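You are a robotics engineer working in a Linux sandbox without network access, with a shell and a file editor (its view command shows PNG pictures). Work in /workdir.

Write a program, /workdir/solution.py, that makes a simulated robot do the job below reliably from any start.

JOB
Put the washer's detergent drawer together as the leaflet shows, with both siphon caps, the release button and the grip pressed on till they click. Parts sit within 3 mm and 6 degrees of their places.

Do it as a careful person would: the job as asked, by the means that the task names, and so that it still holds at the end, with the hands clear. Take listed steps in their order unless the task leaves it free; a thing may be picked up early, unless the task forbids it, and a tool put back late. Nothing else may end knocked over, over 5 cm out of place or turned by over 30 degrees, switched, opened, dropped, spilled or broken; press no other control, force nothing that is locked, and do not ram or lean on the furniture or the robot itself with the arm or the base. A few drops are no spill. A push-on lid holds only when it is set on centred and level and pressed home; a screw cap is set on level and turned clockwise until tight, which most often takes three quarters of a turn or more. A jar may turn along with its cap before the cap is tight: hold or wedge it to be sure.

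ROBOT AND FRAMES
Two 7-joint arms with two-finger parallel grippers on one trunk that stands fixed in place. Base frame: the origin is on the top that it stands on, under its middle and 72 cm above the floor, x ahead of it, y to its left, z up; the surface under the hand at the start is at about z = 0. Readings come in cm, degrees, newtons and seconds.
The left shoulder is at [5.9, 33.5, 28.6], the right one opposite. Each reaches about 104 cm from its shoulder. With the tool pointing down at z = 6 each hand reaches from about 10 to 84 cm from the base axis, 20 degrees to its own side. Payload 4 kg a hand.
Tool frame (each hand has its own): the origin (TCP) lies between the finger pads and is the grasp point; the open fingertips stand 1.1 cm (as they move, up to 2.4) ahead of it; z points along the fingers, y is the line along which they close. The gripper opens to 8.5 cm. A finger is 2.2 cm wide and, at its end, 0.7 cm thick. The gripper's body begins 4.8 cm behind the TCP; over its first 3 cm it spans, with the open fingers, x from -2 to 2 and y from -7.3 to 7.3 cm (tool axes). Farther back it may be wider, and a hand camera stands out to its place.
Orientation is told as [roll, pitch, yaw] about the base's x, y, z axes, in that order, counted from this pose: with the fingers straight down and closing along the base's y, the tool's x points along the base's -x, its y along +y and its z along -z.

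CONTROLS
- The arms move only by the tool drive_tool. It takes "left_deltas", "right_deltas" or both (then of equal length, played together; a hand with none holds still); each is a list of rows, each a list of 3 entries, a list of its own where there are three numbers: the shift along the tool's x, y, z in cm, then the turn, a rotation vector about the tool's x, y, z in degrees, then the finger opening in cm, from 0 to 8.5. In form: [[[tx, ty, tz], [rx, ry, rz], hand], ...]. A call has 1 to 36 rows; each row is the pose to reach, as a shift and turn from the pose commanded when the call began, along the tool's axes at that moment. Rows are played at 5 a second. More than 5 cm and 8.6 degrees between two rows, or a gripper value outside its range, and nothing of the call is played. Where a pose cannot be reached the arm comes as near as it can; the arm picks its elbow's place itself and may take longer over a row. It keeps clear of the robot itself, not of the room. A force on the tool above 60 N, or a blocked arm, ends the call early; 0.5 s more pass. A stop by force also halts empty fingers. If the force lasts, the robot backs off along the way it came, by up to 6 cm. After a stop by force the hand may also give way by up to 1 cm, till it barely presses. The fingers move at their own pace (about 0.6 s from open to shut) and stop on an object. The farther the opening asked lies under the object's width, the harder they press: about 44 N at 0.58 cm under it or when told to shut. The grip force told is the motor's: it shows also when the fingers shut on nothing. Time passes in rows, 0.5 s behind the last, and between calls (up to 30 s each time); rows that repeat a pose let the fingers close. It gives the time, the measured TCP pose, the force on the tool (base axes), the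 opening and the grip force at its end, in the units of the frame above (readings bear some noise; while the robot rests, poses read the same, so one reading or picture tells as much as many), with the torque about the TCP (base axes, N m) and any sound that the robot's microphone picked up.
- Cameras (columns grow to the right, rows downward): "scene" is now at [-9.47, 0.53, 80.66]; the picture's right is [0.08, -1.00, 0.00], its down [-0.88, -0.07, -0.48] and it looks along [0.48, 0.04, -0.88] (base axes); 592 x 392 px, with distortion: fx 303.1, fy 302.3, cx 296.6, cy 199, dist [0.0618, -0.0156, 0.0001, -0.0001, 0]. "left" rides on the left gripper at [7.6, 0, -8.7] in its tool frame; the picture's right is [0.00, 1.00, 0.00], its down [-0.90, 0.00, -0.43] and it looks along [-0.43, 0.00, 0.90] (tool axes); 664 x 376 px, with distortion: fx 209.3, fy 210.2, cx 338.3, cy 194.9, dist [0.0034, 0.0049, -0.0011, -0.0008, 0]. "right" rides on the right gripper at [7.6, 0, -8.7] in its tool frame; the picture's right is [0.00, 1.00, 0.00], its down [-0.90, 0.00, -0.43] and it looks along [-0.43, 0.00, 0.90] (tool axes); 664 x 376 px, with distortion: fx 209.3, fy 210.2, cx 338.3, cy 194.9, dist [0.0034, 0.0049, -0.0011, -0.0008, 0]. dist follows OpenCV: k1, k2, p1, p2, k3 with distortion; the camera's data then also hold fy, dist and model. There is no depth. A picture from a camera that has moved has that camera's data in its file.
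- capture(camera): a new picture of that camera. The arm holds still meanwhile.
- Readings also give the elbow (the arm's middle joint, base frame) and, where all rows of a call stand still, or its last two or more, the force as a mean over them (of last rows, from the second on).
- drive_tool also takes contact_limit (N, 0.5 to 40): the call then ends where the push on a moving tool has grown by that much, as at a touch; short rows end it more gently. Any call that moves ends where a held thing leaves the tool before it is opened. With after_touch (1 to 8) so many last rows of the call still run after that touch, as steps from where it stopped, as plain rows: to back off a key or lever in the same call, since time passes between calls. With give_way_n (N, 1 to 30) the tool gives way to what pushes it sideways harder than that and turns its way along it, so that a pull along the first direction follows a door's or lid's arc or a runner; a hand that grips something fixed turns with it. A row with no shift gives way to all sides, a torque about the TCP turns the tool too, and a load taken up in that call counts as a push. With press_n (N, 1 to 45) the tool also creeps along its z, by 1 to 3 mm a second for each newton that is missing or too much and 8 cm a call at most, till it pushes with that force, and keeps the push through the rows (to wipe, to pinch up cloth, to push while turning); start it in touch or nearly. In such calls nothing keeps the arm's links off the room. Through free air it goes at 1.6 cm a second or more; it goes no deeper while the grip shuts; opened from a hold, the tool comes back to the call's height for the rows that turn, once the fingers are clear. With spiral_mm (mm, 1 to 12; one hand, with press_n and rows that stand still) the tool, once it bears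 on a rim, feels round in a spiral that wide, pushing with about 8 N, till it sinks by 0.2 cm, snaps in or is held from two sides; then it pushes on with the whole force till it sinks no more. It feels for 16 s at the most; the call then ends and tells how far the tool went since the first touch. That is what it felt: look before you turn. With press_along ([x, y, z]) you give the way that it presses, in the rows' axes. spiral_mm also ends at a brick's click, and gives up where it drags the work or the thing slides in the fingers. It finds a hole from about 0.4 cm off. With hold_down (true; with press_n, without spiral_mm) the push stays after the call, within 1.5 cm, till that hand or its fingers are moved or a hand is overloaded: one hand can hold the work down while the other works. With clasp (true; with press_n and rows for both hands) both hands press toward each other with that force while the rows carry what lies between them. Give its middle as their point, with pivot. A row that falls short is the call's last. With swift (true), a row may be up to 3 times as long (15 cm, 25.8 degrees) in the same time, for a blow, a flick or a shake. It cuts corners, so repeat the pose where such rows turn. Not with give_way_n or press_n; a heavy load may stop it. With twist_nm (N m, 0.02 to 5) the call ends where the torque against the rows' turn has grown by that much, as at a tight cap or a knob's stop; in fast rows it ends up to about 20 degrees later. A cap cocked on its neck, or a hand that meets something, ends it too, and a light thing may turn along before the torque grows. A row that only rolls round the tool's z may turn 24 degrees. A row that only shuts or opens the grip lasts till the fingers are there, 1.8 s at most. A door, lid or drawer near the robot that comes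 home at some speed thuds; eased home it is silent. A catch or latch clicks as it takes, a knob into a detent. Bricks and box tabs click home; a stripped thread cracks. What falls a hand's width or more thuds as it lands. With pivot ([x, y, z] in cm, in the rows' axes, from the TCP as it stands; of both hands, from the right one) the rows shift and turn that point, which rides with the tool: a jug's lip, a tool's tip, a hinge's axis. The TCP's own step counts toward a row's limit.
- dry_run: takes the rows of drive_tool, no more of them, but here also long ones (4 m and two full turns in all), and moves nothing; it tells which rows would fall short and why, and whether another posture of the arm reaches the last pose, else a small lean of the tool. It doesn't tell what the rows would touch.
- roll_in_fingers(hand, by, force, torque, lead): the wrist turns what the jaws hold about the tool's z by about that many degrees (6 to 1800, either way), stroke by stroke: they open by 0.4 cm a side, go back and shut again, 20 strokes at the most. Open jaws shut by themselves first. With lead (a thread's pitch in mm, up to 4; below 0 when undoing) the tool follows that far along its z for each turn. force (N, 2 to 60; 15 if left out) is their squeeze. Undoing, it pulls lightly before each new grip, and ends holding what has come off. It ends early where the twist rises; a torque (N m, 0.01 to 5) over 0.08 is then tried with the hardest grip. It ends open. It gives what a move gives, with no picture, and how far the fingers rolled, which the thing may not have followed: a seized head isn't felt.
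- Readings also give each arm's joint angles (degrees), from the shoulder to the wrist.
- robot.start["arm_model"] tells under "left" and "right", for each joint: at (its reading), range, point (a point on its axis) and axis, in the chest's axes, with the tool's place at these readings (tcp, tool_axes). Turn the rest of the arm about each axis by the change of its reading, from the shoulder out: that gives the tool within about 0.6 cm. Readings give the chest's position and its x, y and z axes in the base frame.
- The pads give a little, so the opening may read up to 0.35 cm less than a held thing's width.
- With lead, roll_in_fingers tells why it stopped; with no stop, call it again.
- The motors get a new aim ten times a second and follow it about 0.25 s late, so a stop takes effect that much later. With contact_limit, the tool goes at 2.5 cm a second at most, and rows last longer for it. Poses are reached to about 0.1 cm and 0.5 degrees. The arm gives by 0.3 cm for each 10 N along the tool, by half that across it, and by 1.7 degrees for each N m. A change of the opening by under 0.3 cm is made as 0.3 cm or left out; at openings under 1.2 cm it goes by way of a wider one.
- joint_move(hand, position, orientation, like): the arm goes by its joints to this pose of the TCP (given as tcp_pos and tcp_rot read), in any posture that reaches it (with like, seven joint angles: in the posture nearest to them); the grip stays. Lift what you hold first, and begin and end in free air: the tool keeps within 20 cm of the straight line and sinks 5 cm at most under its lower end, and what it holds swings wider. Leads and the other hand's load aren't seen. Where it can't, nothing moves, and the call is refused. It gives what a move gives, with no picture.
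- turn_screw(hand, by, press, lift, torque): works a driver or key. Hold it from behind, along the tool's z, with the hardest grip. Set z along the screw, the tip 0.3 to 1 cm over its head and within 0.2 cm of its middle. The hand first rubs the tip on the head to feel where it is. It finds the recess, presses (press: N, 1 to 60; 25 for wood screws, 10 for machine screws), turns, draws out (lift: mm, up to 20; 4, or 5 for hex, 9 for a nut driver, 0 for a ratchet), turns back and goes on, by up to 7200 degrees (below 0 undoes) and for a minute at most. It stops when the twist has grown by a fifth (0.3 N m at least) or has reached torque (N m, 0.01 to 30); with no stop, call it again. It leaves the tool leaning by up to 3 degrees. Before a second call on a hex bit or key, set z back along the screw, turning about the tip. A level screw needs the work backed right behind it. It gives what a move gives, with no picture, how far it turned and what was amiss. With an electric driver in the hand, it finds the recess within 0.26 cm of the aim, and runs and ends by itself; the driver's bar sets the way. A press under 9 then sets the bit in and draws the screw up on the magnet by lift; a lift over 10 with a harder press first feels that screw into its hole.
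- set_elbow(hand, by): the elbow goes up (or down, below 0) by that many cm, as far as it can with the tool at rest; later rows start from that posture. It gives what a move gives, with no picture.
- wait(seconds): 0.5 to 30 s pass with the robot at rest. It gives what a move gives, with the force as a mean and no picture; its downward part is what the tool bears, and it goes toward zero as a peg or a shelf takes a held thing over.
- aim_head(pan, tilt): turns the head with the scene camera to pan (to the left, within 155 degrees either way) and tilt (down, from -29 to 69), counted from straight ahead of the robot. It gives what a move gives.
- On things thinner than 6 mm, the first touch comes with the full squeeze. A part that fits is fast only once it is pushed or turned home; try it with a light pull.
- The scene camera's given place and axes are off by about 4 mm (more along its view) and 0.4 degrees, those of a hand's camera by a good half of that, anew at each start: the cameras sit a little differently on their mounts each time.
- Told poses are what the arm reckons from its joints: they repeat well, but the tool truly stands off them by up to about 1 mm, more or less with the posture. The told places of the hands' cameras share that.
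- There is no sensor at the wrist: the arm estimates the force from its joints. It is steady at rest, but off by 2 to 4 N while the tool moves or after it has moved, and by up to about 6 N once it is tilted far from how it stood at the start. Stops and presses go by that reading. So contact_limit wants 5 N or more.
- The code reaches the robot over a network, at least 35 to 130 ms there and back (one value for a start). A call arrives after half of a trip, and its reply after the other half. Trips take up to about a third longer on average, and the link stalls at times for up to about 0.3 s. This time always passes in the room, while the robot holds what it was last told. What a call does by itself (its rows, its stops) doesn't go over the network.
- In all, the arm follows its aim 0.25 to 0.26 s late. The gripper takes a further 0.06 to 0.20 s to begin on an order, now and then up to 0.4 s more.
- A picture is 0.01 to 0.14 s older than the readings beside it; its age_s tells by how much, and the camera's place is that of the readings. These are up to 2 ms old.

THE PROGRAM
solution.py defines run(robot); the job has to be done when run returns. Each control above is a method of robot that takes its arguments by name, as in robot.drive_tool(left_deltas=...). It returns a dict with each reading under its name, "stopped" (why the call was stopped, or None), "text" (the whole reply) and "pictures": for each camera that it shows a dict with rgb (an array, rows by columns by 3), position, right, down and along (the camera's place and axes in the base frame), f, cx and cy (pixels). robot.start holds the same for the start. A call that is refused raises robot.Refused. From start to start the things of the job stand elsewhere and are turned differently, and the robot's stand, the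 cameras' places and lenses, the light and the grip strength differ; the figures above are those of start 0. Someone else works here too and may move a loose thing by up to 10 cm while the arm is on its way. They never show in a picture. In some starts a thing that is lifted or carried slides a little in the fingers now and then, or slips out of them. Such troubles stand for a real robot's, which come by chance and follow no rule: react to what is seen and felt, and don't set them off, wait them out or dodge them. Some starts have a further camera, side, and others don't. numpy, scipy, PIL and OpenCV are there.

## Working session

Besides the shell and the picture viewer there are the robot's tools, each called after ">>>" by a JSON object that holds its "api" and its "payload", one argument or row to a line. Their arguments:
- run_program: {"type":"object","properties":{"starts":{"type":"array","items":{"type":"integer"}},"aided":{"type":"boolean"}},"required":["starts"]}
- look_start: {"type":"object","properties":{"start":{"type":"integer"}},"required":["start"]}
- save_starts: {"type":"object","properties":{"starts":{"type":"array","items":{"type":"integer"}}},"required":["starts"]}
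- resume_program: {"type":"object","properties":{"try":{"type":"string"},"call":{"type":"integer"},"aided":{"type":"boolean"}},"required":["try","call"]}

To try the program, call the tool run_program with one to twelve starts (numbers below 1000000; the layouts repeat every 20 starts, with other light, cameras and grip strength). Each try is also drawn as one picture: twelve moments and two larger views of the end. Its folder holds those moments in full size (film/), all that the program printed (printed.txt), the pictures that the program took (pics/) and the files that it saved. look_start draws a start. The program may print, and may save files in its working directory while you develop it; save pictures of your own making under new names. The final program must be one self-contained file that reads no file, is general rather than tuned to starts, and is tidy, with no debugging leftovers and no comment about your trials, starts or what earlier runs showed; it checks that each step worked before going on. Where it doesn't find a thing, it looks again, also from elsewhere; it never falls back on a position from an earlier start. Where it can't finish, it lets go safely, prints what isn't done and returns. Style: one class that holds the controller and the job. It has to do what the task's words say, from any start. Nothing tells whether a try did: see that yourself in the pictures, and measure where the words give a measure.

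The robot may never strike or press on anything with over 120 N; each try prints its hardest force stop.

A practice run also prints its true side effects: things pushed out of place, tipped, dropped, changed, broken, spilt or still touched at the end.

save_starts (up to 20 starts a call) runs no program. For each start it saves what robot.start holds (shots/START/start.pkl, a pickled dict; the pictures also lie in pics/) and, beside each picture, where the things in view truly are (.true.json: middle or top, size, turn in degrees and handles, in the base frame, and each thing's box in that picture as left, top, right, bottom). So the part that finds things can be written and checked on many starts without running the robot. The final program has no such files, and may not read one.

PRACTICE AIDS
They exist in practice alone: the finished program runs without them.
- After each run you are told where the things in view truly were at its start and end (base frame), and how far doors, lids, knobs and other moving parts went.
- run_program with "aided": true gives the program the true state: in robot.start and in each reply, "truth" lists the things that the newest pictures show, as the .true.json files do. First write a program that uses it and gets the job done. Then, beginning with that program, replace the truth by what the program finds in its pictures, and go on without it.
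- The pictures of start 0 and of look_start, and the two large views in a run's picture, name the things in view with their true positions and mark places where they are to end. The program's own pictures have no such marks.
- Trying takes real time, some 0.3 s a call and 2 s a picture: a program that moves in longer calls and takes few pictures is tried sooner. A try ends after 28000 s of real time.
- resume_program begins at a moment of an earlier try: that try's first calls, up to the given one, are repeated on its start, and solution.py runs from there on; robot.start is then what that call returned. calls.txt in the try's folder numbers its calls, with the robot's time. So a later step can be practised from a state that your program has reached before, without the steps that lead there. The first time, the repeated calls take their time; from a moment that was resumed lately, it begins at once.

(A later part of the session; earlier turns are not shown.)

```bash
cd /workdir && cat src/a_head.py src/b_motion.py
```

```text
"""Puts the washer's detergent drawer together in the order of its leaflet.

One hand, the worker, picks and sets every part; the other lends its camera from the side.
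Parts are found by colour and measured by fitting their outlines to the edges in the pictures.
Lengths are in cm and angles in degrees; a pose is a 4 x 4 matrix in the base frame.
"""
from copy import copy
from itertools import product
from types import SimpleNamespace

import cv2
import numpy as np
from numpy.linalg import inv, norm
from scipy.ndimage import gaussian_filter, map_coordinates
from scipy.spatial.transform import Rotation

NOISE = np.random.default_rng(0).uniform(-1, 1, (5000, 3))
QUARTER_TURNS = Rotation.create_group("O").as_matrix()


def frame(x=0, y=0, z=0, roll=0, pitch=0, yaw=0):
    pose = np.eye(4)
    pose[:3, :3] = Rotation.from_euler("xyz", [roll, pitch, yaw], degrees=True).as_matrix()
    pose[:3, 3] = x, y, z
    return pose


def from_step(step):
    """The pose for a shift and a rotation vector."""
    pose = frame(*step[:3])
    pose[:3, :3] = Rotation.from_rotvec(step[3:], degrees=True).as_matrix()
    return pose


def to_step(pose):
    return np.r_[pose[:3, 3], Rotation.from_matrix(pose[:3, :3]).as_rotvec(degrees=True)]


def placed(pose, points):
    return points @ pose[:3, :3].T + pose[:3, 3]


def raised(pose, by):
    return frame(z=by) @ pose


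def at_height(pose, z):
    return raised(pose, z - pose[2, 3])


def backed(tool, by):
    return tool @ frame(z=-by)


def tilt(pose):
    """How far the pose's z axis is from the vertical, pointing up."""
    return np.degrees(np.arccos(np.clip(pose[2, 2], -1, 1)))


def standing(pose):
    """The nearest pose that stands level on the board."""
    return frame(*pose[:2, 3], BOARD_TOP, yaw=np.degrees(np.arctan2(pose[1, 0], pose[0, 0])))


def unit(vectors):
    return vectors / (norm(vectors, axis=-1, keepdims=True) + 1e-9)


def best(guesses):
    return max(guesses, key=lambda guess: guess[0])


def wrapped(angle):
    return (angle + 180) % 360 - 180


def spread(reach, step):
    """Evenly spaced values from -reach to reach."""
    return np.linspace(-reach, reach, 2 * int(np.ceil(reach / step - 1e-6)) + 1)


def box(x, y, z, rounding=0):
    """A box by its extent along each axis: a pair of limits, or a half size about zero."""
    low, high = np.transpose([(-s, s) if np.isscalar(s) else sorted(s) for s in (x, y, z)])
    return np.r_[low, high, rounding]


def rod(radius, foot, top, rounding=0, at=(0, 0)):
    return np.r_[at, radius, foot, top, rounding]


def tray(x, y, foot=0.15, top=4.2, wall=0.3):
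    return [box(x, y, (foot, 0.4)),
            *(box((s * x, s * (x - wall)), y, (foot, top)) for s in (-1, 1)),
            *(box(x, (s * y, s * (y - wall)), (foot, top)) for s in (-1, 1))]


def solid(boxes=(), rods=(), spacing=0.3):
    """A shape of boxes and upright rods, with points on its edges.

    Each point has the edge's direction, the normals of its two faces, a radius and a length.
    """
    boxes, rods = np.reshape(boxes, (-1, 7)), np.reshape(rods, (-1, 6))
    axes, marks = np.eye(3), []

    def straight_edges(low, high, radius, k):
        count = int(np.ceil((high[k] - low[k]) / spacing))
        length = (high[k] - low[k]) / count
        for first, second, n in product((-1, 1), (-1, 1), range(count)):
            a, b = first * axes[k - 1], second * axes[k - 2]
            point = (low + high) / 2 + (a + b) * ((high - low) / 2 - radius)
            point[k] = low[k] + (n + 0.5) * length
            marks.append([*point, *axes[k], *a, *b, radius, length])

    for limits, k in product(boxes, range(3)):
        straight_edges(limits[:3], limits[3:6], limits[6], k)
    for x, y, r, foot, top, rounding in rods:
        straight_edges(np.array([x - r, y - r, foot]), np.array([x + r, y + r, top]), r, 2)
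        for angle, (z, up) in product(np.arange(32) * np.pi / 16, ((foot, -1), (top, 1))):
            c, s = np.cos(angle), np.sin(angle)
            point = x + (r - rounding) * c, y + (r - rounding) * s, z - up * rounding
            marks.append([*point, -s, c, 0, c, s, 0, 0, 0, up, rounding, r / 5])
    marks = np.unique(np.round(marks, 5), axis=0)
    inset = 0.3 * boxes[:, 6:]
    shape = SimpleNamespace(low=boxes[:, :3] + inset, high=boxes[:, 3:6] - inset,
                            rods=rods[:, :5] + 0.3 * rods[:, 5:] * (0, 0, -1, 1, -1))
    point, a, b, radius = marks[:, :3], marks[:, 6:9], marks[:, 9:12], marks[:, 12:13]
    for probe in (a - b, b - a):
        start = point + radius * (a + b) + 0.02 * probe
        marks[crosses(shape, start, start + 0.001), 13] = 0
    marks = marks[marks[:, 13] > 0]
    shape.point, shape.along, shape.face_a, shape.face_b = np.split(marks[:, :12], 4, axis=1)
    shape.radius, shape.length = marks[:, 12], marks[:, 13]
    shape.creased = shape.radius < 0.4
    shape.hull = shape.point + shape.radius[:, None] * unit(shape.face_a + shape.face_b)
    shape.middle = (shape.hull.min(0) + shape.hull.max(0)) / 2
    shape.top = shape.hull[:, 2].max()
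    shape.half = shape.hull.max(0) - shape.middle
    cloud = shape.middle + shape.half * NOISE
    shape.core = cloud[crosses(shape, cloud, cloud + 0.001)][:len(NOISE) // 5]
    return shape


def crosses(shape, starts, end):
    """Which of the lines from the starts to the end pass through the shape."""
    starts, way = starts[:, None], (end - starts)[:, None] + 1e-9
    one, other = (shape.low - starts) / way, (shape.high - starts) / way
    enter, leave = np.minimum(one, other).max(2), np.maximum(one, other).min(2)
    if len(shape.rods):
        off = starts[..., :2] - shape.rods[:, :2]
        square = (way[..., :2] ** 2).sum(2)
        nearest = -(off * way[..., :2]).sum(2) / square
        half = nearest ** 2 - ((off ** 2).sum(2) - shape.rods[:, 2] ** 2) / square
        half = np.sqrt(np.maximum(half, 0))
        ends = (shape.rods[:, 3:] - starts[..., 2:]) / way[..., 2:]
        enter = np.hstack([enter, np.maximum(nearest - half, ends.min(2))])
        leave = np.hstack([leave, np.minimum(nearest + half, ends.max(2))])
    return (np.maximum(enter, 0) < np.minimum(leave, 1)).any(1)


def fingertip(opening):
    """How far the fingertips stand ahead of the TCP."""
    return np.sqrt(5.7 ** 2 - (opening / 2 - 0.55) ** 2) - 3.24


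def gripper(opening, camera=False):
    """Boxes in the tool frame that cover the fingers, their links, the palm and the camera."""
    tip, gap = fingertip(opening), opening / 2 + 0.03
    boxes = [box(3.8, 4.5, (-16, -6.5))] + camera * [box((-6, 10.5), 3, (-16, -7))]
    for s in (-1, 1):
        boxes += [box(1.2, (s * gap, s * (gap + 1.3)), (tip - 4, tip + 0.1)),
                  box(1.5, (s * (gap + 0.3), s * (gap + 3.0)), (tip - 5.5, tip - 3.3)),
                  box(2.0, (s * (gap - 0.8), s * (gap + 4.5)), (-10, tip - 4.5))]
    boxes = np.array(boxes)
    return SimpleNamespace(low=boxes[:, :3], high=boxes[:, 3:6], rods=())


def covered(points, tool, width):
    """How many of the points a hand at that pose would meet as it shuts to that width."""
    points = placed(inv(tool), points)
    points = points[(points[:, 2] < 2.6) & (abs(points) < 16).all(1), None]
    hands = gripper(width), gripper(width + MARGIN, camera=True)
    inside = [((points > hand.low) & (points < hand.high)).all(2).any(1) for hand in hands]
    return np.any(inside, axis=0).sum()


def body_shape():
    boxes = tray(7, 11, 0, 5) + [box(0.15, 11, (0, 5))]
    boxes += [box((0, x), (y - 0.15, y + 0.15), (0, 5)) for x, y in ((7, 2), (7, -5.15), (-7, 5.3))]
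    boxes += [box(3.8, (11, 11.5), (0, 5)), box(4.8, (11.5, 12), (0, 5))]
    boxes += [box(x, (y + s * 0.275, y + s * 0.575), (0, 4.7))
              for x, y, s in product(((-6.7, -6.3), (-0.55, -0.15)), (-0.5, -7.5), (-1, 1))]
    return solid(boxes, [rod(r, 0, top, at=(3.425, -8)) for r, top in ((0.5, 4.3), (0.8, 3))], 0.45)


def front_shape():
    return solid([box(8.2, (-0.2, 1.2), (0, 6.6), 0.34), box(2.5, (0.2, 0.8), (6, 7.6)),
                  box(5.6, (-1.2, 0), (4.8, 5.6)),
                  *(box((s * 3.95, s * 5.6), (-1.2, 0), (0, 5.6)) for s in (-1, 1))])


TUBE = [rod(0.6, 0.3, 5.6), rod(0.8, 0.3, 2.0)]
CAP = solid(rods=[rod(1.06, 0, 3.9), rod(1.4, 3.8, 4.7, 0.15)])
PLATE = solid([box(3.2, 0.2, (0, 4.4)), box(1.3, 0.2, (0, 6.6))])
GRIP = solid([box(5.5, 1.2, (0, 1.7), 0.34), box(2.55, 0.33, (0, 0.2))])
# The grip's chrome ends mirror the board: they show no creases and no lower edges.
GRIP.creased &= abs(GRIP.point[:, 0]) < 5
GRIP.length *= GRIP.creased | (GRIP.point[:, 2] > 0.5)
BUTTON = solid(rods=[rod(0.86, 0, 2.1), rod(1.4, 2.0, 3.2, 0.15)])

# The parts in the leaflet's order, each with its origin in the middle of its foot.
# repeat: the turn after which it looks the same (0: round).   base, seat: what it sits on, where.
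# entry: how far over the seat it meets its guides.   clicks: it has to be pressed on.
# pinch: y and z of the fingertips, the turn of the hand and the width between the pads.
BODY = dict(name="body", colour="white, silver", shape=body_shape(), repeat=360)
PARTS = [
    dict(name="softener insert", colour="light blue", shape=solid(tray(3.2, 4.22), TUBE),
         repeat=180, base="body", seat=(3.425, 6.425, 0.4), entry=4.6, pinch=(0, 2.25, 0, 1.2)),
    dict(name="bleach insert", colour="olive, wood", shape=solid(tray(3.2, 3.37), TUBE),
         repeat=180, base="body", seat=(3.425, -1.575, 0.4), entry=4.6, pinch=(0, 2.25, 0, 1.2)),
    dict(name="prewash insert", colour="green",
         shape=solid(tray(3.22, 2.54) + [box(0.3, 1.2, (0.3, 6.2))]),
         repeat=180, base="body", seat=(-3.425, 8.075, 0.4), entry=4.6, pinch=(0, 2.2, 90, 0.6)),
    dict(name="blue siphon cap", colour="blue, light blue", shape=CAP, clicks=True,
         repeat=0, base="softener insert", seat=(0, 0, 2.0), entry=3.6, pinch=(0, 2.8, 0, 2.8)),
    dict(name="yellow siphon cap", colour="yellow, olive", shape=CAP, clicks=True,
         repeat=0, base="bleach insert", seat=(0, 0, 2.0), entry=3.6, pinch=(0, 2.8, 0, 2.8)),
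    dict(name="liquid gate", colour="teal", shape=PLATE,
         repeat=180, base="body", seat=(-3.425, -0.5, 0.4), entry=4.6, pinch=(0, 2.9, 0, 0.4)),
    dict(name="outlet grid", colour="grey, silver", shape=PLATE,
         repeat=180, base="body", seat=(-3.425, -7.5, 0.4), entry=4.6, pinch=(0, 2.9, 0, 0.4)),
    dict(name="release button", colour="red", shape=BUTTON, clicks=True,
         repeat=0, base="body", seat=(3.425, -8, 3.0), entry=1.3, pinch=(0, 1.6, 0, 2.8)),
    dict(name="front", colour="grey, black, silver", shape=front_shape(),
         repeat=360, base="body", seat=(0, 12.27, 0.2), entry=4.8, pinch=(0.5, 5.7, 0, 1.4)),
    dict(name="grip", colour="white, silver", shape=GRIP, clicks=True,
         repeat=180, base="front", seat=(0, 0.5, 6.6), entry=1.0, pinch=(0, 0.2, 0, 2.4)),
]

# Lit and shaded tints, in a light that gives the work board the first of its own.
TINTS = {
    "board": [(76, 93, 120), (50, 63, 85)], "wood": [(211, 187, 140), (160, 128, 85)],
    "black": [(20, 20, 19)], "white": [(220, 219, 215)], "silver": [(155, 154, 150)],
    "grey": [(98, 98, 98), (66, 66, 69), (42, 42, 46)],
    "light blue": [(160, 190, 218), (105, 138, 172), (66, 102, 138)],
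    "blue": [(86, 134, 205), (28, 70, 150)], "olive": [(205, 195, 125), (135, 120, 58)],
    "yellow": [(224, 205, 69), (160, 130, 18)], "red": [(198, 77, 67), (110, 22, 20)],
    "green": [(135, 175, 138), (66, 102, 68), (32, 60, 34)],
    "teal": [(14, 86, 88), (70, 145, 145)],
}

DOWN = np.diag([-1.0, 1.0, -1.0, 1.0])     # the tool's axes when its angles read zero
CAMERA = np.array([[0, -0.9026, -0.4305, 7.56], [1, 0, 0, 0],
                   [0, -0.4305, 0.9026, -8.6], [0, 0, 0, 1]])     # in the tool frame
SIDE = {"left": 1, "right": -1}
WORKER, HELPER = SIDE
OPEN = 8.5
MARGIN = 1.5     # how much wider than a part the fingers come round it
TRAVEL_HEIGHT = 19
UPPER_ARM, FOREARM, HAND = 42.1, 31.4, 31
REST = {"left": frame(28, 48, 35, yaw=180) @ DOWN, "right": frame(24, -32, 35, yaw=90) @ DOWN}
MEETING = (35, 6, 26)     # where one hand passes a part to the other
WIDE_TOUR = [frame(33, y, 24, yaw=180) @ DOWN for y in (34, 12, -10)]
CLOSE_TOUR = [frame(x, y, 17, yaw=yaw) @ DOWN for x, yaw, ys in (
    (33, 260, (-6, 10, 26, 40)), (35, 180, (32, 16, 0, -16)), (33, 100, (-22, -6, 10, 26))) for y in ys]
FOUND, CLEAR = 0.18, 0.45     # shares of a part's outline that lie on edges
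BOARD_TOP = 0.9
CELL = 0.5
SPACE = np.moveaxis(np.mgrid[10:56:CELL, -36:56:CELL, 0:12:CELL], 0, -1)     # where to search
TABLE = SPACE[:, :, 0]

# How far a pose may be off before a fit: three shifts and three turns.
MOUNT_PLAY = (0.25, 0.25, 0.25, 0.4, 0.4, 0.4)
VIEW_PLAY = (0.05, 0.05, 0.05, 0.12, 0.12, 0.12)
STANDING_PLAY = (1, 1, 0.03, 0.1, 0.1, 5)
SEATED_PLAY = (0.15, 0.15, 0.02, 0.3, 0.3, 1)
FIXED_PLAY = (0.03, 0.03, 0.03, 0.1, 0.1, 0.1)
LOOSE_PLAY = (1, 1, 1, 5, 5, 5)
HELD_PLAY = (1, 0.1, 1, 0.3, 5, 2)
GLARE_PLAY = 0.5     # pixels

# Where a part that does not go in is tried next, across its seat.
PECKS = [(0, 0), (0, 0), (0.1, 0), (-0.1, 0), (0, 0.1), (0, -0.1), (0.1, 0.1), (-0.1, -0.1),
         (0.1, -0.1), (-0.1, 0.1), (0.2, 0), (-0.2, 0), (0, 0.2), (0, -0.2)]


class Assembler:
    """Drives the robot through the job. A step that fails raises RuntimeError."""

    def __init__(self, robot):
        self.robot, self.state = robot, robot.start
        self.aim = {hand: self.tool(hand) for hand in SIDE}     # the poses last commanded
        self.opening = {hand: OPEN for hand in SIDE}
        self.mount = {hand: np.eye(4) for hand in SIDE}     # corrections of the cameras' places
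        self.held = {}     # for a hand that holds something: its width
        self.clicked = False
        self.spot = None     # a free place on the board
        self.chance = np.random.default_rng(0)
        named = {p["name"]: SimpleNamespace(**{"clicks": False, **p}, pose=None, seated=False)
                 for p in [BODY] + PARTS}
        self.body, *self.parts = named.values()
        for part in self.parts:
            part.base = named[part.base]

    def located(self):
        return [part for part in [self.body] + self.parts if part.pose is not None]

    @staticmethod
    def seat(part):
        return part.base.pose @ frame(*part.seat)

    def place(self, part, pose):
        """Notes that pose, or none, for the part; the parts that are put on follow the body."""
        part.pose = pose
        for other in self.parts:
            if other.seated:
                other.pose = None if self.body.pose is None else self.seat(other)

    # ---------------------------------------------------------------- moving

    def tool(self, hand):
        return frame(*self.state[hand + "_tcp_pos"], *self.state[hand + "_tcp_rot"]) @ DOWN

    def drive(self, hand, target=None, opening=None, step=4.5, hold=0, **options):
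        """Moves the tool in a straight line, then holds it there for so many rows."""
        if opening is not None:
            self.opening[hand] = float(opening)
        move = np.zeros(6) if target is None else to_step(inv(self.aim[hand]) @ target)
        count = int(np.ceil(np.clip(max(norm(move[:3]) / step, norm(move[3:]) / 8), 1, 36 - hold)))
        rows = [[*(min(k / count, 1) * move).reshape(2, 3).tolist(), self.opening[hand]]
                for k in range(1, count + hold + 1)]
        self.state = self.robot.drive_tool(**{hand + "_deltas": rows}, **options)
        stopped, heard = self.state["stopped"], str(self.state.get("heard"))
        self.clicked = (self.clicked or "snap" in heard) and "pop" not in heard
        aim = self.aim[hand] @ from_step(move)
        error = to_step(inv(aim) @ self.tool(hand))
        trust = 1 if stopped or norm(error[:3]) > 0.25 else 0.4 if move.any() else 0.1
        self.aim[hand] = aim @ from_step(trust * error)
        self.check_hold()
        if stopped and not options:
            raise RuntimeError(f"the {hand} hand was stopped: {stopped}")

    def check_hold(self):
        for hand, width in self.held.items():
            if abs(self.state[hand + "_width"] - width) > 0.35:
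                del self.held[hand]
                raise RuntimeError(f"it slipped out of the {hand} hand")

    def feel(self, hand, target, step=0.5):
        """Moves the hand slowly till it touches something; tells whether it did."""
        self.drive(hand, target, step=step, contact_limit=7)
        return bool(self.state["stopped"])

    @staticmethod
    def posture(hand, pose):
        """The arm's joint angles with the tool at that pose and the elbow straight up."""
        x, y, z = pose[:3, 3] - HAND * pose[:3, 2] - (6, 33 * SIDE[hand], 28.6)
        cosine = (x * x + y * y + z * z - UPPER_ARM ** 2 - FOREARM ** 2) / (2 * UPPER_ARM * FOREARM)
        pan, bend = np.arctan2(y, x), np.arccos(np.clip(cosine, -1, 1))
        lift = np.arctan2(np.hypot(x, y), z)
        lift -= np.arctan2(FOREARM * np.sin(bend), UPPER_ARM + FOREARM * cosine)
        forearm = Rotation.from_euler("ZY", [pan, lift + bend])
        wrist = forearm.inv() * Rotation.from_matrix(pose[:3, :3] * (-1, -1, 1))
        angles = np.degrees([-pan, lift, 0, bend, *wrist.as_euler("ZYZ")])
        angles[::2] *= SIDE[hand]
        return angles

    def travel(self, hand, target, opening=None):
        """Moves through free air, turning the way that the wrist allows."""
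        twist = wrapped(self.posture(hand, target)[4::2].sum())
        turn = SIDE[hand] * (self.state[hand + "_joint angles"][6] - twist)
        if abs(turn) > 120:
            halfway = frame(yaw=turn / 2) @ self.tool(hand)
            halfway[:3, 3] = (self.tool(hand)[:3, 3] + target[:3, 3]) / 2
            self.drive(hand, halfway, opening)
        self.drive(hand, target, opening)
        if not self.is_at(hand, target):
            self.swing(hand, target)

    def is_at(self, hand, target):
        error = to_step(inv(target) @ self.tool(hand))
        return norm(error[:3]) < 1 and norm(error[3:]) < 4

    def swing(self, hand, target):
        """Goes to the pose by the joints, with the elbow up; if need be, half way straight."""
        angles = Rotation.from_matrix((target @ DOWN)[:3, :3]).as_euler("xyz", degrees=True)
        goal = dict(hand=hand, position=target[:3, 3].tolist(), orientation=angles.tolist(),
                    like=self.posture(hand, target).tolist())
        try:
            self.state = self.robot.joint_move(**goal)
        except self.robot.Refused:
            self.drive(hand, frame(*(target - self.tool(hand))[:3, 3] / 2) @ self.tool(hand))
            self.state = self.robot.joint_move(**goal)
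        self.aim[hand] = self.tool(hand)
        self.check_hold()
        if not self.is_at(hand, target):
            raise RuntimeError(f"the {hand} hand does not get there")

    def rise(self, hand):
        if self.tool(hand)[2, 3] < TRAVEL_HEIGHT - 0.5:
            self.drive(hand, at_height(self.tool(hand), TRAVEL_HEIGHT))

    def rest(self, hand):
        if not self.is_at(hand, REST[hand]):
            self.travel(hand, REST[hand])

    def point_camera(self, hand, target, distance, yaw, elevation):
        pose = frame(*target, pitch=elevation - 64.5, yaw=yaw) @ DOWN @ frame(*-CAMERA[:3, 3])
        self.travel(hand, pose @ frame(*-distance * CAMERA[:3, 2]), OPEN)

    def watch(self, part):
        """Brings the helper to look at the part's seat, along the worker's closing line."""
        closing = (self.seat(part) @ part.grasp)[:2, 1]
        yaw = 90 if abs(closing[1]) > abs(closing[0]) else 135
        self.point_camera(HELPER, raised(self.seat(part), part.entry + 2)[:3, 3], 26, yaw, 30)

    def grasp(self, hand, target, width):
        """Moves the fingers along their axis round something of that width and shuts them."""
        self.drive(hand, opening=min(width + MARGIN, OPEN), hold=1)
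        self.drive(hand, backed(target, norm((self.tool(hand) - target)[:3, 3]) - 0.4))
        if self.feel(hand, target) and norm((self.tool(hand) - target)[:3, 3]) > 0.6:
            raise RuntimeError("the fingers met something on their way")
        self.drive(hand, opening=0, hold=3)
        if abs(self.state[hand + "_width"] - width) > min(0.2 + 0.1 * width, 0.6):
            raise RuntimeError("the fingers missed it")
        self.held[hand] = self.state[hand + "_width"]

    def let_go(self, hand, distance):
        """Opens the fingers a little and draws them back."""
        self.held.pop(hand, None)
        self.drive(hand, opening=min(self.state[hand + "_width"] + 0.7, OPEN), hold=2)
        self.drive(hand, backed(self.tool(hand), distance), step=2)

    def set_down(self, hand, pose):
        """Puts what the hand holds on the free spot, with the tool turned like that pose."""
        above = frame(*self.spot[:2] - pose[:2, 3]) @ at_height(pose, TRAVEL_HEIGHT)
        self.swing(hand, above)
        self.feel(hand, at_height(above, BOARD_TOP + 1))
        self.let_go(hand, 6)
        self.drive(hand, above)

    # ---------------------------------------------------------------- planning

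    def obstacles(self, part):
        return np.vstack([placed(p.pose, p.shape.hull) for p in self.located() if p is not part])

    def ceiling(self, part, start, end, margin):
        """The highest point of the other parts beside the way from start to end."""
        points = self.obstacles(part)
        offsets, way = points[:, :2] - start[:2, 3], end[:2, 3] - start[:2, 3]
        along = np.clip(offsets @ way / (way @ way + 1e-9), 0, 1)
        return points[norm(offsets - along[:, None] * way, axis=1) < margin, 2].max(initial=3)

    def strain(self, hand, pose):
        """How awkward a pose is for that arm."""
        bend, roll, pitch, twist = self.posture(hand, pose)[3:]
        excess = np.abs([wrapped(roll + twist), bend - 83, pitch, twist]) - (60, 55, 105, 160)
        across = max(0, -SIDE[hand] * pose[1, 3] - 25)
        return norm(excess.clip(0) / (60, 2.8, 4, 5)) ** 2 + 0.3 * across

    @staticmethod
    def pinches(part):
        """The part's own pinch in all ways: a turn of the part, the tool's pose in it, a cost."""
        y, z, hand_turn, width = part.pinch
        for turn, flip, lean in product(range(0, 360, part.repeat or 30), (0, 180), (0, -15, 15)):
            grasp = frame(0, y, z + fingertip(width) + abs(lean) / 75, 0, lean, hand_turn + flip)
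            yield frame(yaw=turn), grasp @ DOWN, abs(lean) / 45

    def plan_grasp(self, part):
        """Chooses the pinch that suits the arm best, both at the part and at its seat.

        Tells whether the hand has room for it.
        """
        plans, obstacles = [], self.obstacles(part)
        for turn, grasp, cost in self.pinches(part):
            here, there = part.pose @ turn @ grasp, self.seat(part) @ grasp
            cost += self.strain(WORKER, here) + self.strain(WORKER, there)
            cost += 0.1 * covered(obstacles, here, part.pinch[3])
            cost += (norm(to_step(inv(here) @ there)[3:])
                     + 0.2 * norm(to_step(inv(here) @ self.tool(WORKER))[3:])) / 500
            plans.append((cost, part.pose @ turn, grasp))
        _, part.pose, part.grasp = min(plans, key=lambda plan: plan[0])
        return covered(obstacles, part.pose @ part.grasp, part.pinch[3]) < 9

    def holds(self, hand, part):
        """The best ways to take a fallen part from above: a cost, the tool's pose, the width."""
        points = placed(part.pose, np.vstack([part.shape.core, part.shape.hull]))
        ground = TABLE[norm(TABLE - points.mean(0), axis=2) < 10] + (0, 0, 0.2)
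        obstacles, axes = np.vstack([points, ground, self.obstacles(part)]), part.pose[:3, :3].T
        if not part.repeat:
            axes = unit(np.array([axes[2], np.cross(axes[2], (0, 0, 1))]))
        axes[abs(axes[:, 2]) < 0.1, 2] = 0
        axes, holds = axes[abs(axes[:, 2]) < 0.85], []
        floor = min(points[:, 2].min(), points[:, 2].max() - 0.9)     # a flat part: press down
        for (x, y, z), lean, _ in product([*axes, *-axes], (0, -20, 20), range(50)):
            roll, yaw = np.degrees([np.arcsin(z), np.arctan2(-x, y)])
            tips = frame(*self.chance.choice(points), roll, 0, yaw) @ frame(pitch=lean) @ DOWN
            tips = at_height(tips, max(tips[2, 3] - 1, floor + abs(lean) / 50 + abs(z)))
            between = placed(inv(tips), points)
            between = between[(abs(between[:, 0]) < 1.1) & (between[:, 2] < 0)]
            if len(between) < 10 or np.ptp(between[:, 1]) > OPEN - 1.2:
                continue
            ends = between[:, 1].min(), between[:, 1].max()
            touches = [between[abs(between[:, 1] - end) < 0.12] for end in ends]
            one, other = (touch.mean(0) for touch in touches)
            width = np.ptp(ends)
            tool = tips @ frame(0, np.mean(ends), -fingertip(width))
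            cost = (self.strain(hand, at_height(tool, TRAVEL_HEIGHT)) + abs(lean) / 45 + width / 30
                    + 0.1 * covered(obstacles, tool, width)
                    + 0.1 * norm(tips[:2, 3] - points[:, :2].mean(0))
                    + 0.2 / max(-max(one[2], other[2]), 0.02)
                    + 0.2 / np.clip(min(np.ptp(touch[:, 2]) for touch in touches), 0.2, 0.7)
                    + norm((one - other)[::2]) + abs(one + other)[0])
            holds.append((cost, tool, width))
        if not holds:
            raise RuntimeError("it can't be taken as it lies")
        return sorted(holds, key=lambda hold: hold[0])[:60]

    @staticmethod
    def meeting_pose(part, pinch, hold):
        """The part's pose when the worker has it by the pinch and the helper by the hold,
        each reaching in from its own side."""
        ways = [pinch[:3, 2] - hold[:3, 2] + 0.01 * pinch[:3, 0],
                pinch[:3, 2] + hold[:3, 2] + 0.01 * pinch[:3, 1]]
        pose = frame(*MEETING)
        pose[:3, :3] = Rotation.align_vectors(-np.eye(3)[1:], unit(np.array(ways)))[0].as_matrix()
        return pose @ frame(*-part.shape.middle)

    def plan_handover(self, part):
        """Chooses how the helper takes a fallen part so that the worker can pinch it as well.

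        Gives the cost, the helper's hold in the part and its width.
        """
        plans = []
        pinches = [(turn, grasp, cost + self.strain(WORKER, self.seat(part) @ grasp))
                   for turn, grasp, cost in self.pinches(part)]
        for cost, tool, width in self.holds(HELPER, part):
            hand = gripper(width + 0.7, camera=True)
            points = (hand.low + hand.high) / 2 + NOISE[:400, None] * ((hand.high - hand.low) / 2 + 0.35)
            for turn, grasp, extra in pinches:
                hold = inv(part.pose @ turn) @ tool
                meeting = self.meeting_pose(part, grasp, hold)
                extra += 0.3 * covered(points.reshape(-1, 3), inv(hold) @ grasp, part.pinch[3])
                extra += 0.2 * self.strain(WORKER, meeting @ grasp)
                extra += 0.2 * self.strain(HELPER, meeting @ hold)
                plans.append((cost + extra, hold, width, part.pose @ turn, grasp))
        *plan, part.pose, part.grasp = min(plans, key=lambda plan: plan[0])
        return plan
```

```bash
cd /workdir && cat src/c_vision.py src/d_find.py
```

```text
    # ---------------------------------------------------------------- pictures

    def look(self, hand):
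        """A new picture of that hand's camera, with what is needed to measure in it."""
        picture = self.robot.capture(camera=hand)["pictures"][hand]
        told = frame(*picture["position"])
        axes = np.transpose([picture["right"], picture["down"], picture["along"]])
        told[:3, :3] = Rotation.from_matrix(axes).as_matrix()
        image = np.asarray(picture["rgb"], np.float32)
        return SimpleNamespace(
            hand=hand, lens=picture, image=image, glare=0, told=told, pose=told @ self.mount[hand],
            edges=self.edge_field(image), colours=self.colour_names(image),
            masked=np.zeros(image.shape[:2], np.uint8),
            grippers=[(gripper(self.state[h + "_width"]), self.tool(h)) for h in SIDE])

    @staticmethod
    def edge_field(image):
        """At each pixel the direction of its edge as a doubled angle, longer for a clear edge."""
        smooth = cv2.GaussianBlur(image, (0, 0), 0.7)
        dx, dy = (cv2.Sobel(smooth, -1, *order, scale=1 / 8) for order in ((1, 0), (0, 1)))
        xx, yy, xy = (cv2.transform(v, np.ones((1, 3))) for v in (dx * dx, dy * dy, dx * dy))
        return np.dstack([xx - yy, 2 * xy]) / (xx + yy + 12 ** 2)[..., None]

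    @staticmethod
    def colour_names(image):
        """At each pixel the number of the nearest colour, balanced by the work board."""
        image = cv2.GaussianBlur(image, (0, 0), 0.7)
        bluish = image[(image[..., 2] > 1.25 * image[..., 0]) & (image[..., 2] > 50)]
        if len(bluish) > 5000:
            gain = TINTS["board"][0] / np.median(bluish[::7], axis=0)
            image = np.where(image > 250, 250, image * gain.astype(np.float32))
        traits = np.float32([[1, 0, 0.22], [-1, -1, 0.22], [0, 1, 0.22]])
        tints = np.log(np.float32(sum(TINTS.values(), [])) + 12) @ traits
        numbers = np.repeat(np.arange(len(TINTS)), [len(t) for t in TINTS.values()])
        likeness = np.log(image.reshape(-1, 3) + 12) @ (traits @ tints.T) - (tints ** 2).sum(1) / 2
        return numbers[likeness.argmax(1)].reshape(image.shape[:2])

    @staticmethod
    def coloured(view, colour):
        return np.float32([name in colour.split(", ") for name in TINTS])[view.colours]

    def own_edges(self, part, view, blur):
        """The view's edge field, blurred, and weakened away from the part's colour."""
        near_colour = cv2.dilate(self.coloured(view, part.colour), np.ones((5, 5)))
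        return cv2.GaussianBlur(view.edges * (0.35 + 0.65 * near_colour[..., None]), (0, 0), blur)

    @staticmethod
    def project(view, points):
        """The pixels of the points, and whether they lie in the picture."""
        x, y, z = np.moveaxis(placed(inv(view.pose), points), -1, 0)
        x, y = x / np.maximum(z, 0.5), y / np.maximum(z, 0.5)
        lens, r = view.lens, x * x + y * y
        k1, k2, p1, p2, k3 = lens.get("dist", np.zeros(5))
        radial = 1 + r * (k1 + r * (k2 + r * k3))
        u = lens["f"] * (x * radial + 2 * p1 * x * y + p2 * (r + 2 * x * x)) + lens["cx"]
        v = lens.get("fy", lens["f"]) * (y * radial + 2 * p2 * x * y + p1 * (r + 2 * y * y))
        pixels = np.stack([u, v + lens["cy"]], -1)
        limit = np.subtract(view.image.shape[1::-1], 5)
        return pixels, (z > 2) & (r < 4) & ((pixels > 4) & (pixels < limit)).all(-1)

    @staticmethod
    def sample(image, pixels, smoothing=cv2.INTER_LINEAR):
        return cv2.remap(image, np.float32(pixels), None, smoothing)

    def visible(self, view, points, part, also=()):
        """Which of the points show in the view, past the hands, the other parts and the mask;
        then the rows and columns of those."""
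        pixels, keep = self.project(view, points)
        pixels = np.int32(np.round(pixels * keep[:, None]))[:, ::-1]
        keep[keep] = view.masked[tuple(pixels[keep].T)] == 0
        others = [(p.shape, p.pose) for p in self.located() if p is not part]
        for shape, pose in [*also, *view.grippers, *others]:
            back = inv(pose)
            keep[keep] = ~crosses(shape, placed(back, points[keep]), placed(back, view.pose[:3, 3]))
        return keep, tuple(pixels[keep].T)

    def outline(self, part, pose, view, most=10000):
        """The part's edges as the view shows them at that pose: points, pixels and normals."""
        shape = part.shape
        sight = placed(inv(pose), view.pose[:3, 3]) - shape.point
        a, b = (shape.face_a * sight).sum(1), (shape.face_b * sight).sum(1)
        chosen = np.flatnonzero((a * b < 0) | (a > 0) & (b > 0) & shape.creased)
        stride = len(chosen) // most + 1
        chosen = chosen[::stride]
        out = unit(abs(b[:, None]) * shape.face_a + abs(a[:, None]) * shape.face_b)[chosen]
        local = shape.point[chosen] + shape.radius[chosen, None] * out
        keep = self.visible(view, placed(pose, local + 0.03 * out), part, [(shape, pose)])[0]
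        ahead = local + (shape.along * shape.length[:, None])[chosen]
        points = placed(pose, np.array([local[keep], ahead[keep]]))
        pixels, further = self.project(view, points)[0]
        return SimpleNamespace(points=points[0], pixels=pixels,
                               normals=unit(further - pixels)[:, ::-1] * (-1, 1),
                               weights=stride * np.minimum(norm(further - pixels, axis=1), 4) / 4)

    def edge_offsets(self, view, line, reach):
        """How far along each normal the picture has an edge, how clear that edge is, and which
        way an overexposed side of it has pushed it."""
        steps = np.arange(-reach - 1, reach + 1.01, 0.25)
        track = line.pixels[:, None] + steps[:, None] * line.normals[:, None]
        beside = line.normals[:, None, ::-1] * (-1, 1)
        profile = sum(self.sample(view.image, track + k * beside, cv2.INTER_CUBIC)
                      for k in (-1, 0, 1)) / 3
        slope = norm(profile[:, 4:] - profile[:, :-4], axis=2)
        before, here, after, steps = slope[:, :-2], slope[:, 1:-1], slope[:, 2:], steps[3:-3]
        peaks = here * (here >= before) * (here > after)
        chosen = (peaks * np.exp(-1.4 * (steps / reach) ** 2)).argmax(1)
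        at = np.arange(len(chosen)), chosen
        bend = np.minimum(before[at] - 2 * here[at] + after[at], -1e-3)
        offsets = steps[chosen] + np.clip((before[at] - after[at]) / bend, -1, 1) / 8
        sides = [profile[at[0], np.clip(chosen + 3 + k, 0, len(steps) + 5)].mean(1) for k in (-5, 5)]
        glare = np.clip((np.array(sides) - 200) / 50, 0, 1)
        return offsets, np.clip((peaks[at] - 5) / 20, 0, 1), glare[0] - glare[1]

    # ---------------------------------------------------------------- measuring

    def sweep(self, part, poses, shifts, views, blur):
        """Tries each pose with each shift; gives the one that suits the edges and colours best."""
        fields = [(self.own_edges(part, view, blur), self.coloured(view, part.colour))
                  for view in views]
        guesses = []
        for pose in poses:
            core = placed(pose, part.shape.core[:60])
            on_edges, length, in_colour, count = np.zeros(len(shifts)), 10, 0, 10
            for view, (edges, colour) in zip(views, fields):
                line = self.outline(part, pose, view, most=450)
                inside = core[self.visible(view, core, part)[0]]
                if len(line.points) and len(inside):
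                    x, y = line.normals.T
                    wanted = np.c_[x * x - y * y, 2 * x * y] * line.weights[:, None]
                    pixels = self.project(view, line.points + shifts[:, None])[0]
                    on_edges += self.sample(edges, pixels).reshape(len(shifts), -1) @ wanted.ravel()
                    pixels = self.project(view, inside + shifts[:, None])[0]
                    in_colour += self.sample(colour, pixels).sum(1)
                    length, count = length + line.weights.sum(), count + len(inside)
            scores = on_edges / length + 0.15 * in_colour / count
            guesses.append((scores.max(), frame(*shifts[scores.argmax()]) @ pose))
        return best(guesses)[1]

    def edge_equations(self, part, pivot, view, reach):
        """For each point of the outline: how it moves in the picture with the part, the camera
        and glare, how far it has to move, its weight and how clear its edge is."""
        line = self.outline(part, part.pose, view)
        if not len(line.points):
            return np.zeros((0, 16))
        local = placed(inv(view.pose), line.points)
        inward = -(line.normals * local[:, :2]).sum(1) / local[:, 2]
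        pull = np.c_[line.normals, inward] * view.lens["f"] / local[:, 2:]
        with_camera = -np.c_[pull, np.radians(np.cross(local, pull))]
        pull = pull @ view.pose[:3, :3].T @ pivot[:3, :3]
        with_part = np.c_[pull, np.radians(np.cross(placed(inv(pivot), line.points), pull))]
        offsets, clearness, glare = self.edge_offsets(view, line, reach)
        offsets -= view.glare * glare
        return np.c_[with_part, with_camera, glare, offsets, line.weights, clearness]

    @staticmethod
    def agreement(slopes, weights, agree):
        """The share of an outline that lies on edges; low if that fixes only one direction."""
        ways = unit(slopes)
        found, whole = (ways.T * weights * agree) @ ways, (ways.T * weights) @ ways + np.eye(3)
        shares = np.sort(np.linalg.eigvals(np.linalg.solve(whole, found)).real.clip(0))
        return np.sqrt(shares[1] * shares[2])

    def fit(self, views, free, calibrate=None, reaches=(2.5, 2, 1.5, 1.5)):
        """Moves parts and cameras till the outlines lie on the edges; notes each part's match.

        free lists (part, pivot, play): the part may shift and turn by that much in that frame.
        calibrate names a hand whose camera mount is fitted too.
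        """
        originals, views = views, [copy(view) for view in views]
        plays = [play for _, _, play in free] + [VIEW_PLAY] * len(views) + [MOUNT_PLAY]
        stiffness = 1 / np.r_[np.ravel(plays), [GLARE_PLAY] * len(views)] ** 2
        moved = np.zeros(len(stiffness))
        for reach in reaches:
            table = []
            for (k, (part, pivot, _)), (n, view) in product(enumerate(free), enumerate(views)):
                rows = self.edge_equations(part, pivot, view, reach)
                slopes = np.zeros((len(rows), len(plays), 6))
                slopes[:, k], slopes[:, len(free) + n] = rows[:, :6], rows[:, 6:12]
                slopes[:, -1] = rows[:, 6:12] * (view.hand == calibrate)
                table.append(np.c_[slopes.reshape(-1, 6 * len(plays)),
                                   rows[:, 12:13] * np.eye(len(views))[n],
                                   rows[:, 13:], [k] * len(rows)])
            table = np.vstack(table)
            slopes, (offsets, weights, clearness, owners) = table[:, :-4], table[:, -4:].T
            step = np.zeros(len(moved))
            for _ in range(6):
                agree = clearness / (1 + ((offsets - slopes @ step) / (0.5 * reach)) ** 2) ** 2
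                weighted = slopes.T * (2 * weights * agree)
                step = np.linalg.solve(weighted @ slopes + np.diag(stiffness),
                                       weighted @ offsets - stiffness * moved)
            moved += step
            *changes, remount = map(from_step, step[:-len(views)].reshape(-1, 6))
            for k, (part, pivot, _) in enumerate(free):
                part.pose = pivot @ changes[k] @ inv(pivot) @ part.pose
                own = owners == k
                part.match = self.agreement(slopes[own, 6 * k:6 * k + 3], weights[own], agree[own])
                part.support = weights[own] @ agree[own]
            for view, change, glare in zip(views, changes[len(free):], step[-len(views):]):
                view.pose = view.pose @ change @ (remount if view.hand == calibrate else np.eye(4))
                view.glare += glare
            if calibrate:
                self.mount[calibrate] = self.mount[calibrate] @ remount
        for view in originals:
            view.pose = view.told @ self.mount[view.hand]
    # ---------------------------------------------------------------- finding

    def colour_map(self, part, colour, heights, views):
        """Over the table: the share of the lines of sight through these heights that show the
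        colour, leaving out what other parts and the hands cover."""
        shown, seen = 0, 0.5
        for view in views:
            free = np.ones(view.colours.shape, np.float32)
            covers = [placed(p.pose, p.shape.hull) for p in self.located() if p is not part]
            covers += [placed(pose, np.array(list(product(*zip(low, high)))))
                       for shape, pose in view.grippers for low, high in zip(shape.low, shape.high)]
            for points in covers:
                if placed(inv(view.pose), points)[:, 2].min() > 0.5:
                    pixels = np.clip(self.project(view, points)[0], -5000, 5000)
                    cv2.fillConvexPoly(free, cv2.convexHull(np.int32(pixels)), 0)
            layers = np.dstack([free * self.coloured(view, colour), free])
            for height in heights:
                pixels, inside = self.project(view, TABLE + (0, 0, height))
                values = self.sample(layers, pixels) * inside[..., None]
                shown, seen = shown + values[..., 0], seen + values[..., 1]
        return np.float32(shown / seen)

    def likely_places(self, part, views):
        """The places where the part's colour stands out most, and whether each is on the board."""
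        board = np.uint8(self.colour_map(part, "board", [BOARD_TOP], views) > 0.4)
        rims = cv2.findContours(board, cv2.RETR_EXTERNAL, cv2.CHAIN_APPROX_SIMPLE)[0]
        board[:] = 0
        if rims:
            cv2.fillConvexPoly(board, cv2.convexHull(max(rims, key=cv2.contourArea)), 1)
        heights = BOARD_TOP + part.shape.top * np.array([0.4, 0.65, 0.9])
        share = (0.3 + 0.7 * board) * self.colour_map(part, part.colour, heights, views) ** 2
        size = norm(part.shape.half[:2])
        blob = cv2.GaussianBlur(share, (0, 0), size) - cv2.GaussianBlur(share, (0, 0), 2 * size)
        peaks = (blob == cv2.dilate(blob, np.ones((9, 9)))) & (blob > max(0.3 * blob.max(), 0.01))
        order = np.argsort(-blob[peaks])[:3]
        return zip(TABLE[peaks][order] + (0, 0, BOARD_TOP), board[peaks][order])

    def home_in(self, part, views, reach, turn):
        """Sweeps a standing part about its pose in ever finer steps, then fits it."""
        size, step = norm(part.shape.half[:2]), max(reach / 6, 0.2)
        distance = min(norm(view.pose[:3, 3] - part.pose[:3, 3]) for view in views)
        while step > 0.1:
            turn_step = np.degrees(step / size)
            turns = spread(turn if part.repeat else 0, turn_step)
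            shifts = np.array(list(product(spread(reach, step), spread(reach, step), [0])))
            poses = [part.pose @ frame(yaw=t) for t in turns]
            blur = 0.6 * step * views[0].lens["f"] / distance
            self.place(part, self.sweep(part, poses, shifts, views, blur))
            reach, turn, step = 2.4 * step, 1.6 * turn_step, 0.4 * step
        self.fit(views, [(part, part.pose, STANDING_PLAY)])

    def likeness(self, part, views):
        """The match of a fitted part, lessened as far as its inside does not show its colour."""
        points = placed(part.pose, part.shape.core[:300])
        shown = np.hstack([self.coloured(view, part.colour)[self.visible(view, points, part)[1]]
                           for view in views])
        return part.match * min(1, 0.2 + shown.sum() / (len(shown) + 20))

    def apart(self, part, gap):
        """1 if the part, as posed, keeps that gap from the others; 0 if much of it does not."""
        points = placed(part.pose, part.shape.core)
        ends = points + gap * unit(NOISE[:len(points)])
        near = sum(crosses(p.shape, placed(inv(p.pose), points), placed(inv(p.pose), ends))
                   for p in self.located() if p is not part and part is not self.body)
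        return max(0, 1 - 4 * np.mean(near))

    def locate(self, part, views):
        """Measures a standing part where it was, and looks for it all over the table.

        Tells whether it was found; if not, it has no pose.
        """
        guesses, before = [(FOUND, None)], part.pose
        if before is not None:
            self.home_in(part, views, reach=1.2, turn=5)
            guesses.append((1.15 * self.likeness(part, views), part.pose))
        self.place(part, None)
        for spot, on_board in self.likely_places(part, views):
            for half_turn in range(1 + (before is None and part.repeat == 360)):
                pose = frame(yaw=180 * half_turn) if before is None else before.copy()
                pose[:3, 3] = spot
                self.place(part, pose)
                self.home_in(part, views, reach=1 + 0.25 * norm(part.shape.half[:2]), turn=90)
                score = self.likeness(part, views) * self.apart(part, 0.6) * (1 if on_board else 0.5)
                guesses.append((score, part.pose))
        part.match, pose = best(guesses)
        self.place(part, pose)
        return pose is not None

    def tour(self, poses):
        views = []
        self.rise(WORKER)
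        for pose in poses:
            self.travel(WORKER, pose, OPEN)
            views.append(self.look(WORKER))
        return views

    def find_body(self):
        for poses in (WIDE_TOUR, CLOSE_TOUR):
            views = self.tour(poses)
            if self.locate(self.body, views):
                return views
        raise RuntimeError("the body was not found")

    def note_free_spot(self, views):
        """Notes the widest bare place on the board that both hands reach."""
        bare = np.uint8(self.colour_map(None, "board", [BOARD_TOP], views) > 0.4)
        room = cv2.distanceTransform(bare, cv2.DIST_L2, 5) / 2
        room -= 0.15 * norm(TABLE[..., :2] - (30, 0), axis=2)
        self.spot = TABLE[np.unravel_index(room.argmax(), room.shape)]

    def mask_known_edges(self, view):
        pixels = np.vstack([self.outline(part, part.pose, view).pixels for part in self.located()])
        view.masked[tuple(np.int32(pixels.round()).T[::-1])] = 1
        view.masked = cv2.dilate(view.masked, np.ones((7, 7)))

    def traces(self, part, views):
        """For each cell of the space over the table: how far the views agree that it has the
        part's colour, and a quadratic form that tells so for an edge in any direction."""
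        cells = SPACE.reshape(-1, 3)
        sums = np.zeros((len(cells), 11), np.float32)
        for view in views:
            near = np.flatnonzero(norm(cells[:, :2] - view.pose[:2, 3], axis=1) < 24)
            keep, pixels = self.visible(view, cells[near], part)
            sight = unit(cells[near[keep]] - view.pose[:3, 3])
            x, y = np.cross(view.pose[:3, 1], sight), np.cross(sight, view.pose[:3, 0])
            cosine, sine = self.own_edges(part, view, blur=2.5)[pixels].T[..., None, None]
            form = (cosine * (y[..., None] * y[:, None] - x[..., None] * x[:, None])
                    - 2 * sine * x[..., None] * y[:, None])
            colour = self.coloured(view, part.colour)[pixels]
            sums[near[keep]] += np.c_[np.ones(len(colour)), colour, form.reshape(-1, 9)]
        means = sums[:, 1:] / (sums[:, :1] + 1)
        return means[:, 0] ** 2, means[:, 1:].reshape(-1, 3, 3)

    def tumble(self, part, places, turns, colour, forms):
        """From each of these places and turns of the part, tries ever smaller changes at random
        to suit its traces; gives the best poses that differ."""
        shape, scores = part.shape, np.full(len(places), -np.inf)
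        marks = self.chance.choice(len(shape.point), 100, p=shape.length / shape.length.sum())
        shell = shape.middle + (shape.half + 1) * NOISE[:50] / abs(NOISE[:50]).max(1)[:, None]
        points = np.vstack([shape.hull[marks], shape.core[:50], shell]) - shape.middle
        for scale in np.geomspace(0.75, 0.08, 60):
            shifts, spins = self.chance.normal(0, scale, (2, len(places), 3))
            shifted = places + shifts
            turned = Rotation.from_rotvec(1.5 * spins / norm(shape.half)).as_matrix() @ turns
            moved = points @ turned.swapaxes(1, 2) + shifted[:, None]
            cells = np.int32(np.round((moved - SPACE[0, 0, 0]) / CELL))
            cells = np.ravel_multi_index(cells.T, SPACE.shape[:3], mode="clip").T
            ways = shape.along[marks] @ turned.swapaxes(1, 2)
            upward = 1.5 + turned[:, 2] @ (shape.face_a + shape.face_b)[marks].T
            results = (np.einsum("np,npi,npij,npj->n", upward, ways, forms[cells[:, :100]], ways)
                       + colour[cells[:, 100:]] @ np.repeat([0.8, -0.5], 50)
                       + 40 * moved[:, :100, 2].min(1).clip(max=0))
            better = results > scores
            places[better], turns[better] = shifted[better], turned[better]
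            scores = np.maximum(scores, results)
        poses = []
        for k in np.argsort(-scores):
            pose = frame(*places[k] - turns[k] @ shape.middle)
            pose[:3, :3] = turns[k]
            near = [other for other in poses if norm(placed(other, shape.middle) - places[k]) < 3]
            if len(near) < 20 and not any(self.alike(part, pose, other, 0.7, 15) for other in near):
                poses.append(pose)
            if len(poses) == 40:
                break
        return poses

    def likely_poses(self, part, colour, forms):
        """Tumbles the part where its colour stands out, then from the best poses' quarter turns."""
        volume, size = colour.reshape(SPACE.shape[:3]), norm(part.shape.half)
        blobs = gaussian_filter(volume, size / 2) - gaussian_filter(volume, size)
        odds = np.float64(blobs.clip(1e-6).ravel()) ** 2
        places = self.chance.choice(SPACE.reshape(-1, 3), 3000, p=odds / odds.sum())
        turns = Rotation.random(len(places), self.chance).as_matrix()
        poses = np.repeat(self.tumble(part, places, turns, colour, forms), 3, axis=0)
        places = np.repeat(poses[:, :3] @ (*part.shape.middle, 1), 24, axis=0)
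        turns = poses[:, None, :3, :3] @ QUARTER_TURNS
        return self.tumble(part, places, turns.reshape(-1, 3, 3), colour, forms)

    @staticmethod
    def alike(part, one, other, distance, angle):
        """Whether two poses of the part are the same, apart from turns that don't show."""
        error = inv(one) @ other
        across = {0: 1, 180: abs(error[0, 0]), 360: error[0, 0]}[part.repeat]
        return norm(error[:3, 3]) < distance and min(across, error[2, 2]) > np.cos(np.radians(angle))

    def settle(self, part, pose, views):
        """Fits a loose part from that pose in the nearest views; gives a score and the pose."""
        part.pose, middle = pose, pose @ frame(*part.shape.middle)
        near = [view for view in views if self.project(view, middle[:3, 3])[1]]
        near = sorted(near, key=lambda view: norm(view.pose[:2, 3] - middle[:2, 3]))[:6]
        if len(near) < 2:
            return 0, pose
        self.fit(near, [(part, middle, LOOSE_PLAY)], reaches=(6, 4, 3, 2, 1.5, 1.5))
        score = self.likeness(part, near) * self.apart(part, 0.01)
        return score * part.support * (score > FOUND), part.pose

    def search(self, part):
        """Looks for a lost part from close by, wherever and however it may lie."""
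        part.pose, views = None, self.tour(CLOSE_TOUR)
        self.note_free_spot(views)
        for view in views:
            self.mask_known_edges(view)
        poses = [self.seat(part)] + self.likely_poses(part, *self.traces(part, views))
        guesses = [self.settle(part, pose, views) for pose in poses]
        middle, same = frame(*part.shape.middle), [np.eye(3)] * 15
        for turn in [*same, *QUARTER_TURNS, *same]:
            jolt = from_step(self.chance.normal(0, (0.3, 0.3, 0.3, 7, 7, 7)))
            jolt[:3, :3] = jolt[:3, :3] @ turn
            guesses.append(self.settle(part, best(guesses)[1] @ middle @ jolt @ inv(middle), views))
        score, part.pose = best(guesses)
        if not score:
            raise RuntimeError("it was not found")

    def measure_held(self, part):
        """Measures how the part sits in the fingers and where its seat is, with both cameras."""
        views, tool = [self.look(hand) for hand in SIDE], self.tool(WORKER)
        part.pose = before = tool @ from_step(part.slide) @ inv(part.grasp)
        self.home_in(self.body, views, reach=1.2, turn=5)
        if self.body.match < CLEAR and not self.locate(self.body, views):
            raise RuntimeError("the body is out of sight")
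        self.place(self.body, standing(self.body.pose))
        twists = spread(12 if len(part.shape.rods) and part.repeat else 0, 4)
        poses = [tool @ frame(pitch=pitch, yaw=twist) @ inv(tool) @ before
                 for pitch, twist in product(spread(18, 3), twists)]
        shifts = np.array(list(product(spread(1.5, 0.15), [0], spread(2.1, 0.15) + 1.5)))
        slid = self.sweep(part, poses, shifts @ tool[:3, :3].T, views, blur=1.2)
        matches = []
        for part.pose in (before, slid):
            self.fit(views, [(part, tool, HELD_PLAY)])
            matches.append(self.likeness(part, views))
        part.pose = slid if matches[1] > 1.1 * matches[0] else before
        self.fit_together(part, tool, HELD_PLAY, views)
        part.slide = to_step(inv(tool) @ part.pose @ part.grasp) * (1, 0, 1, 0, 1, len(twists) > 1)
        if part.match < FOUND:
            raise RuntimeError("it can't be made out in the fingers")
        return self.seat(part) @ inv(part.pose) @ tool

    def fit_together(self, part, pivot, play, views):
        free = [(part, pivot, play), (self.body, self.body.pose, STANDING_PLAY)]
        if part.base is not self.body:
            free.append((part.base, part.base.pose, SEATED_PLAY))
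        self.fit(views, free)
```

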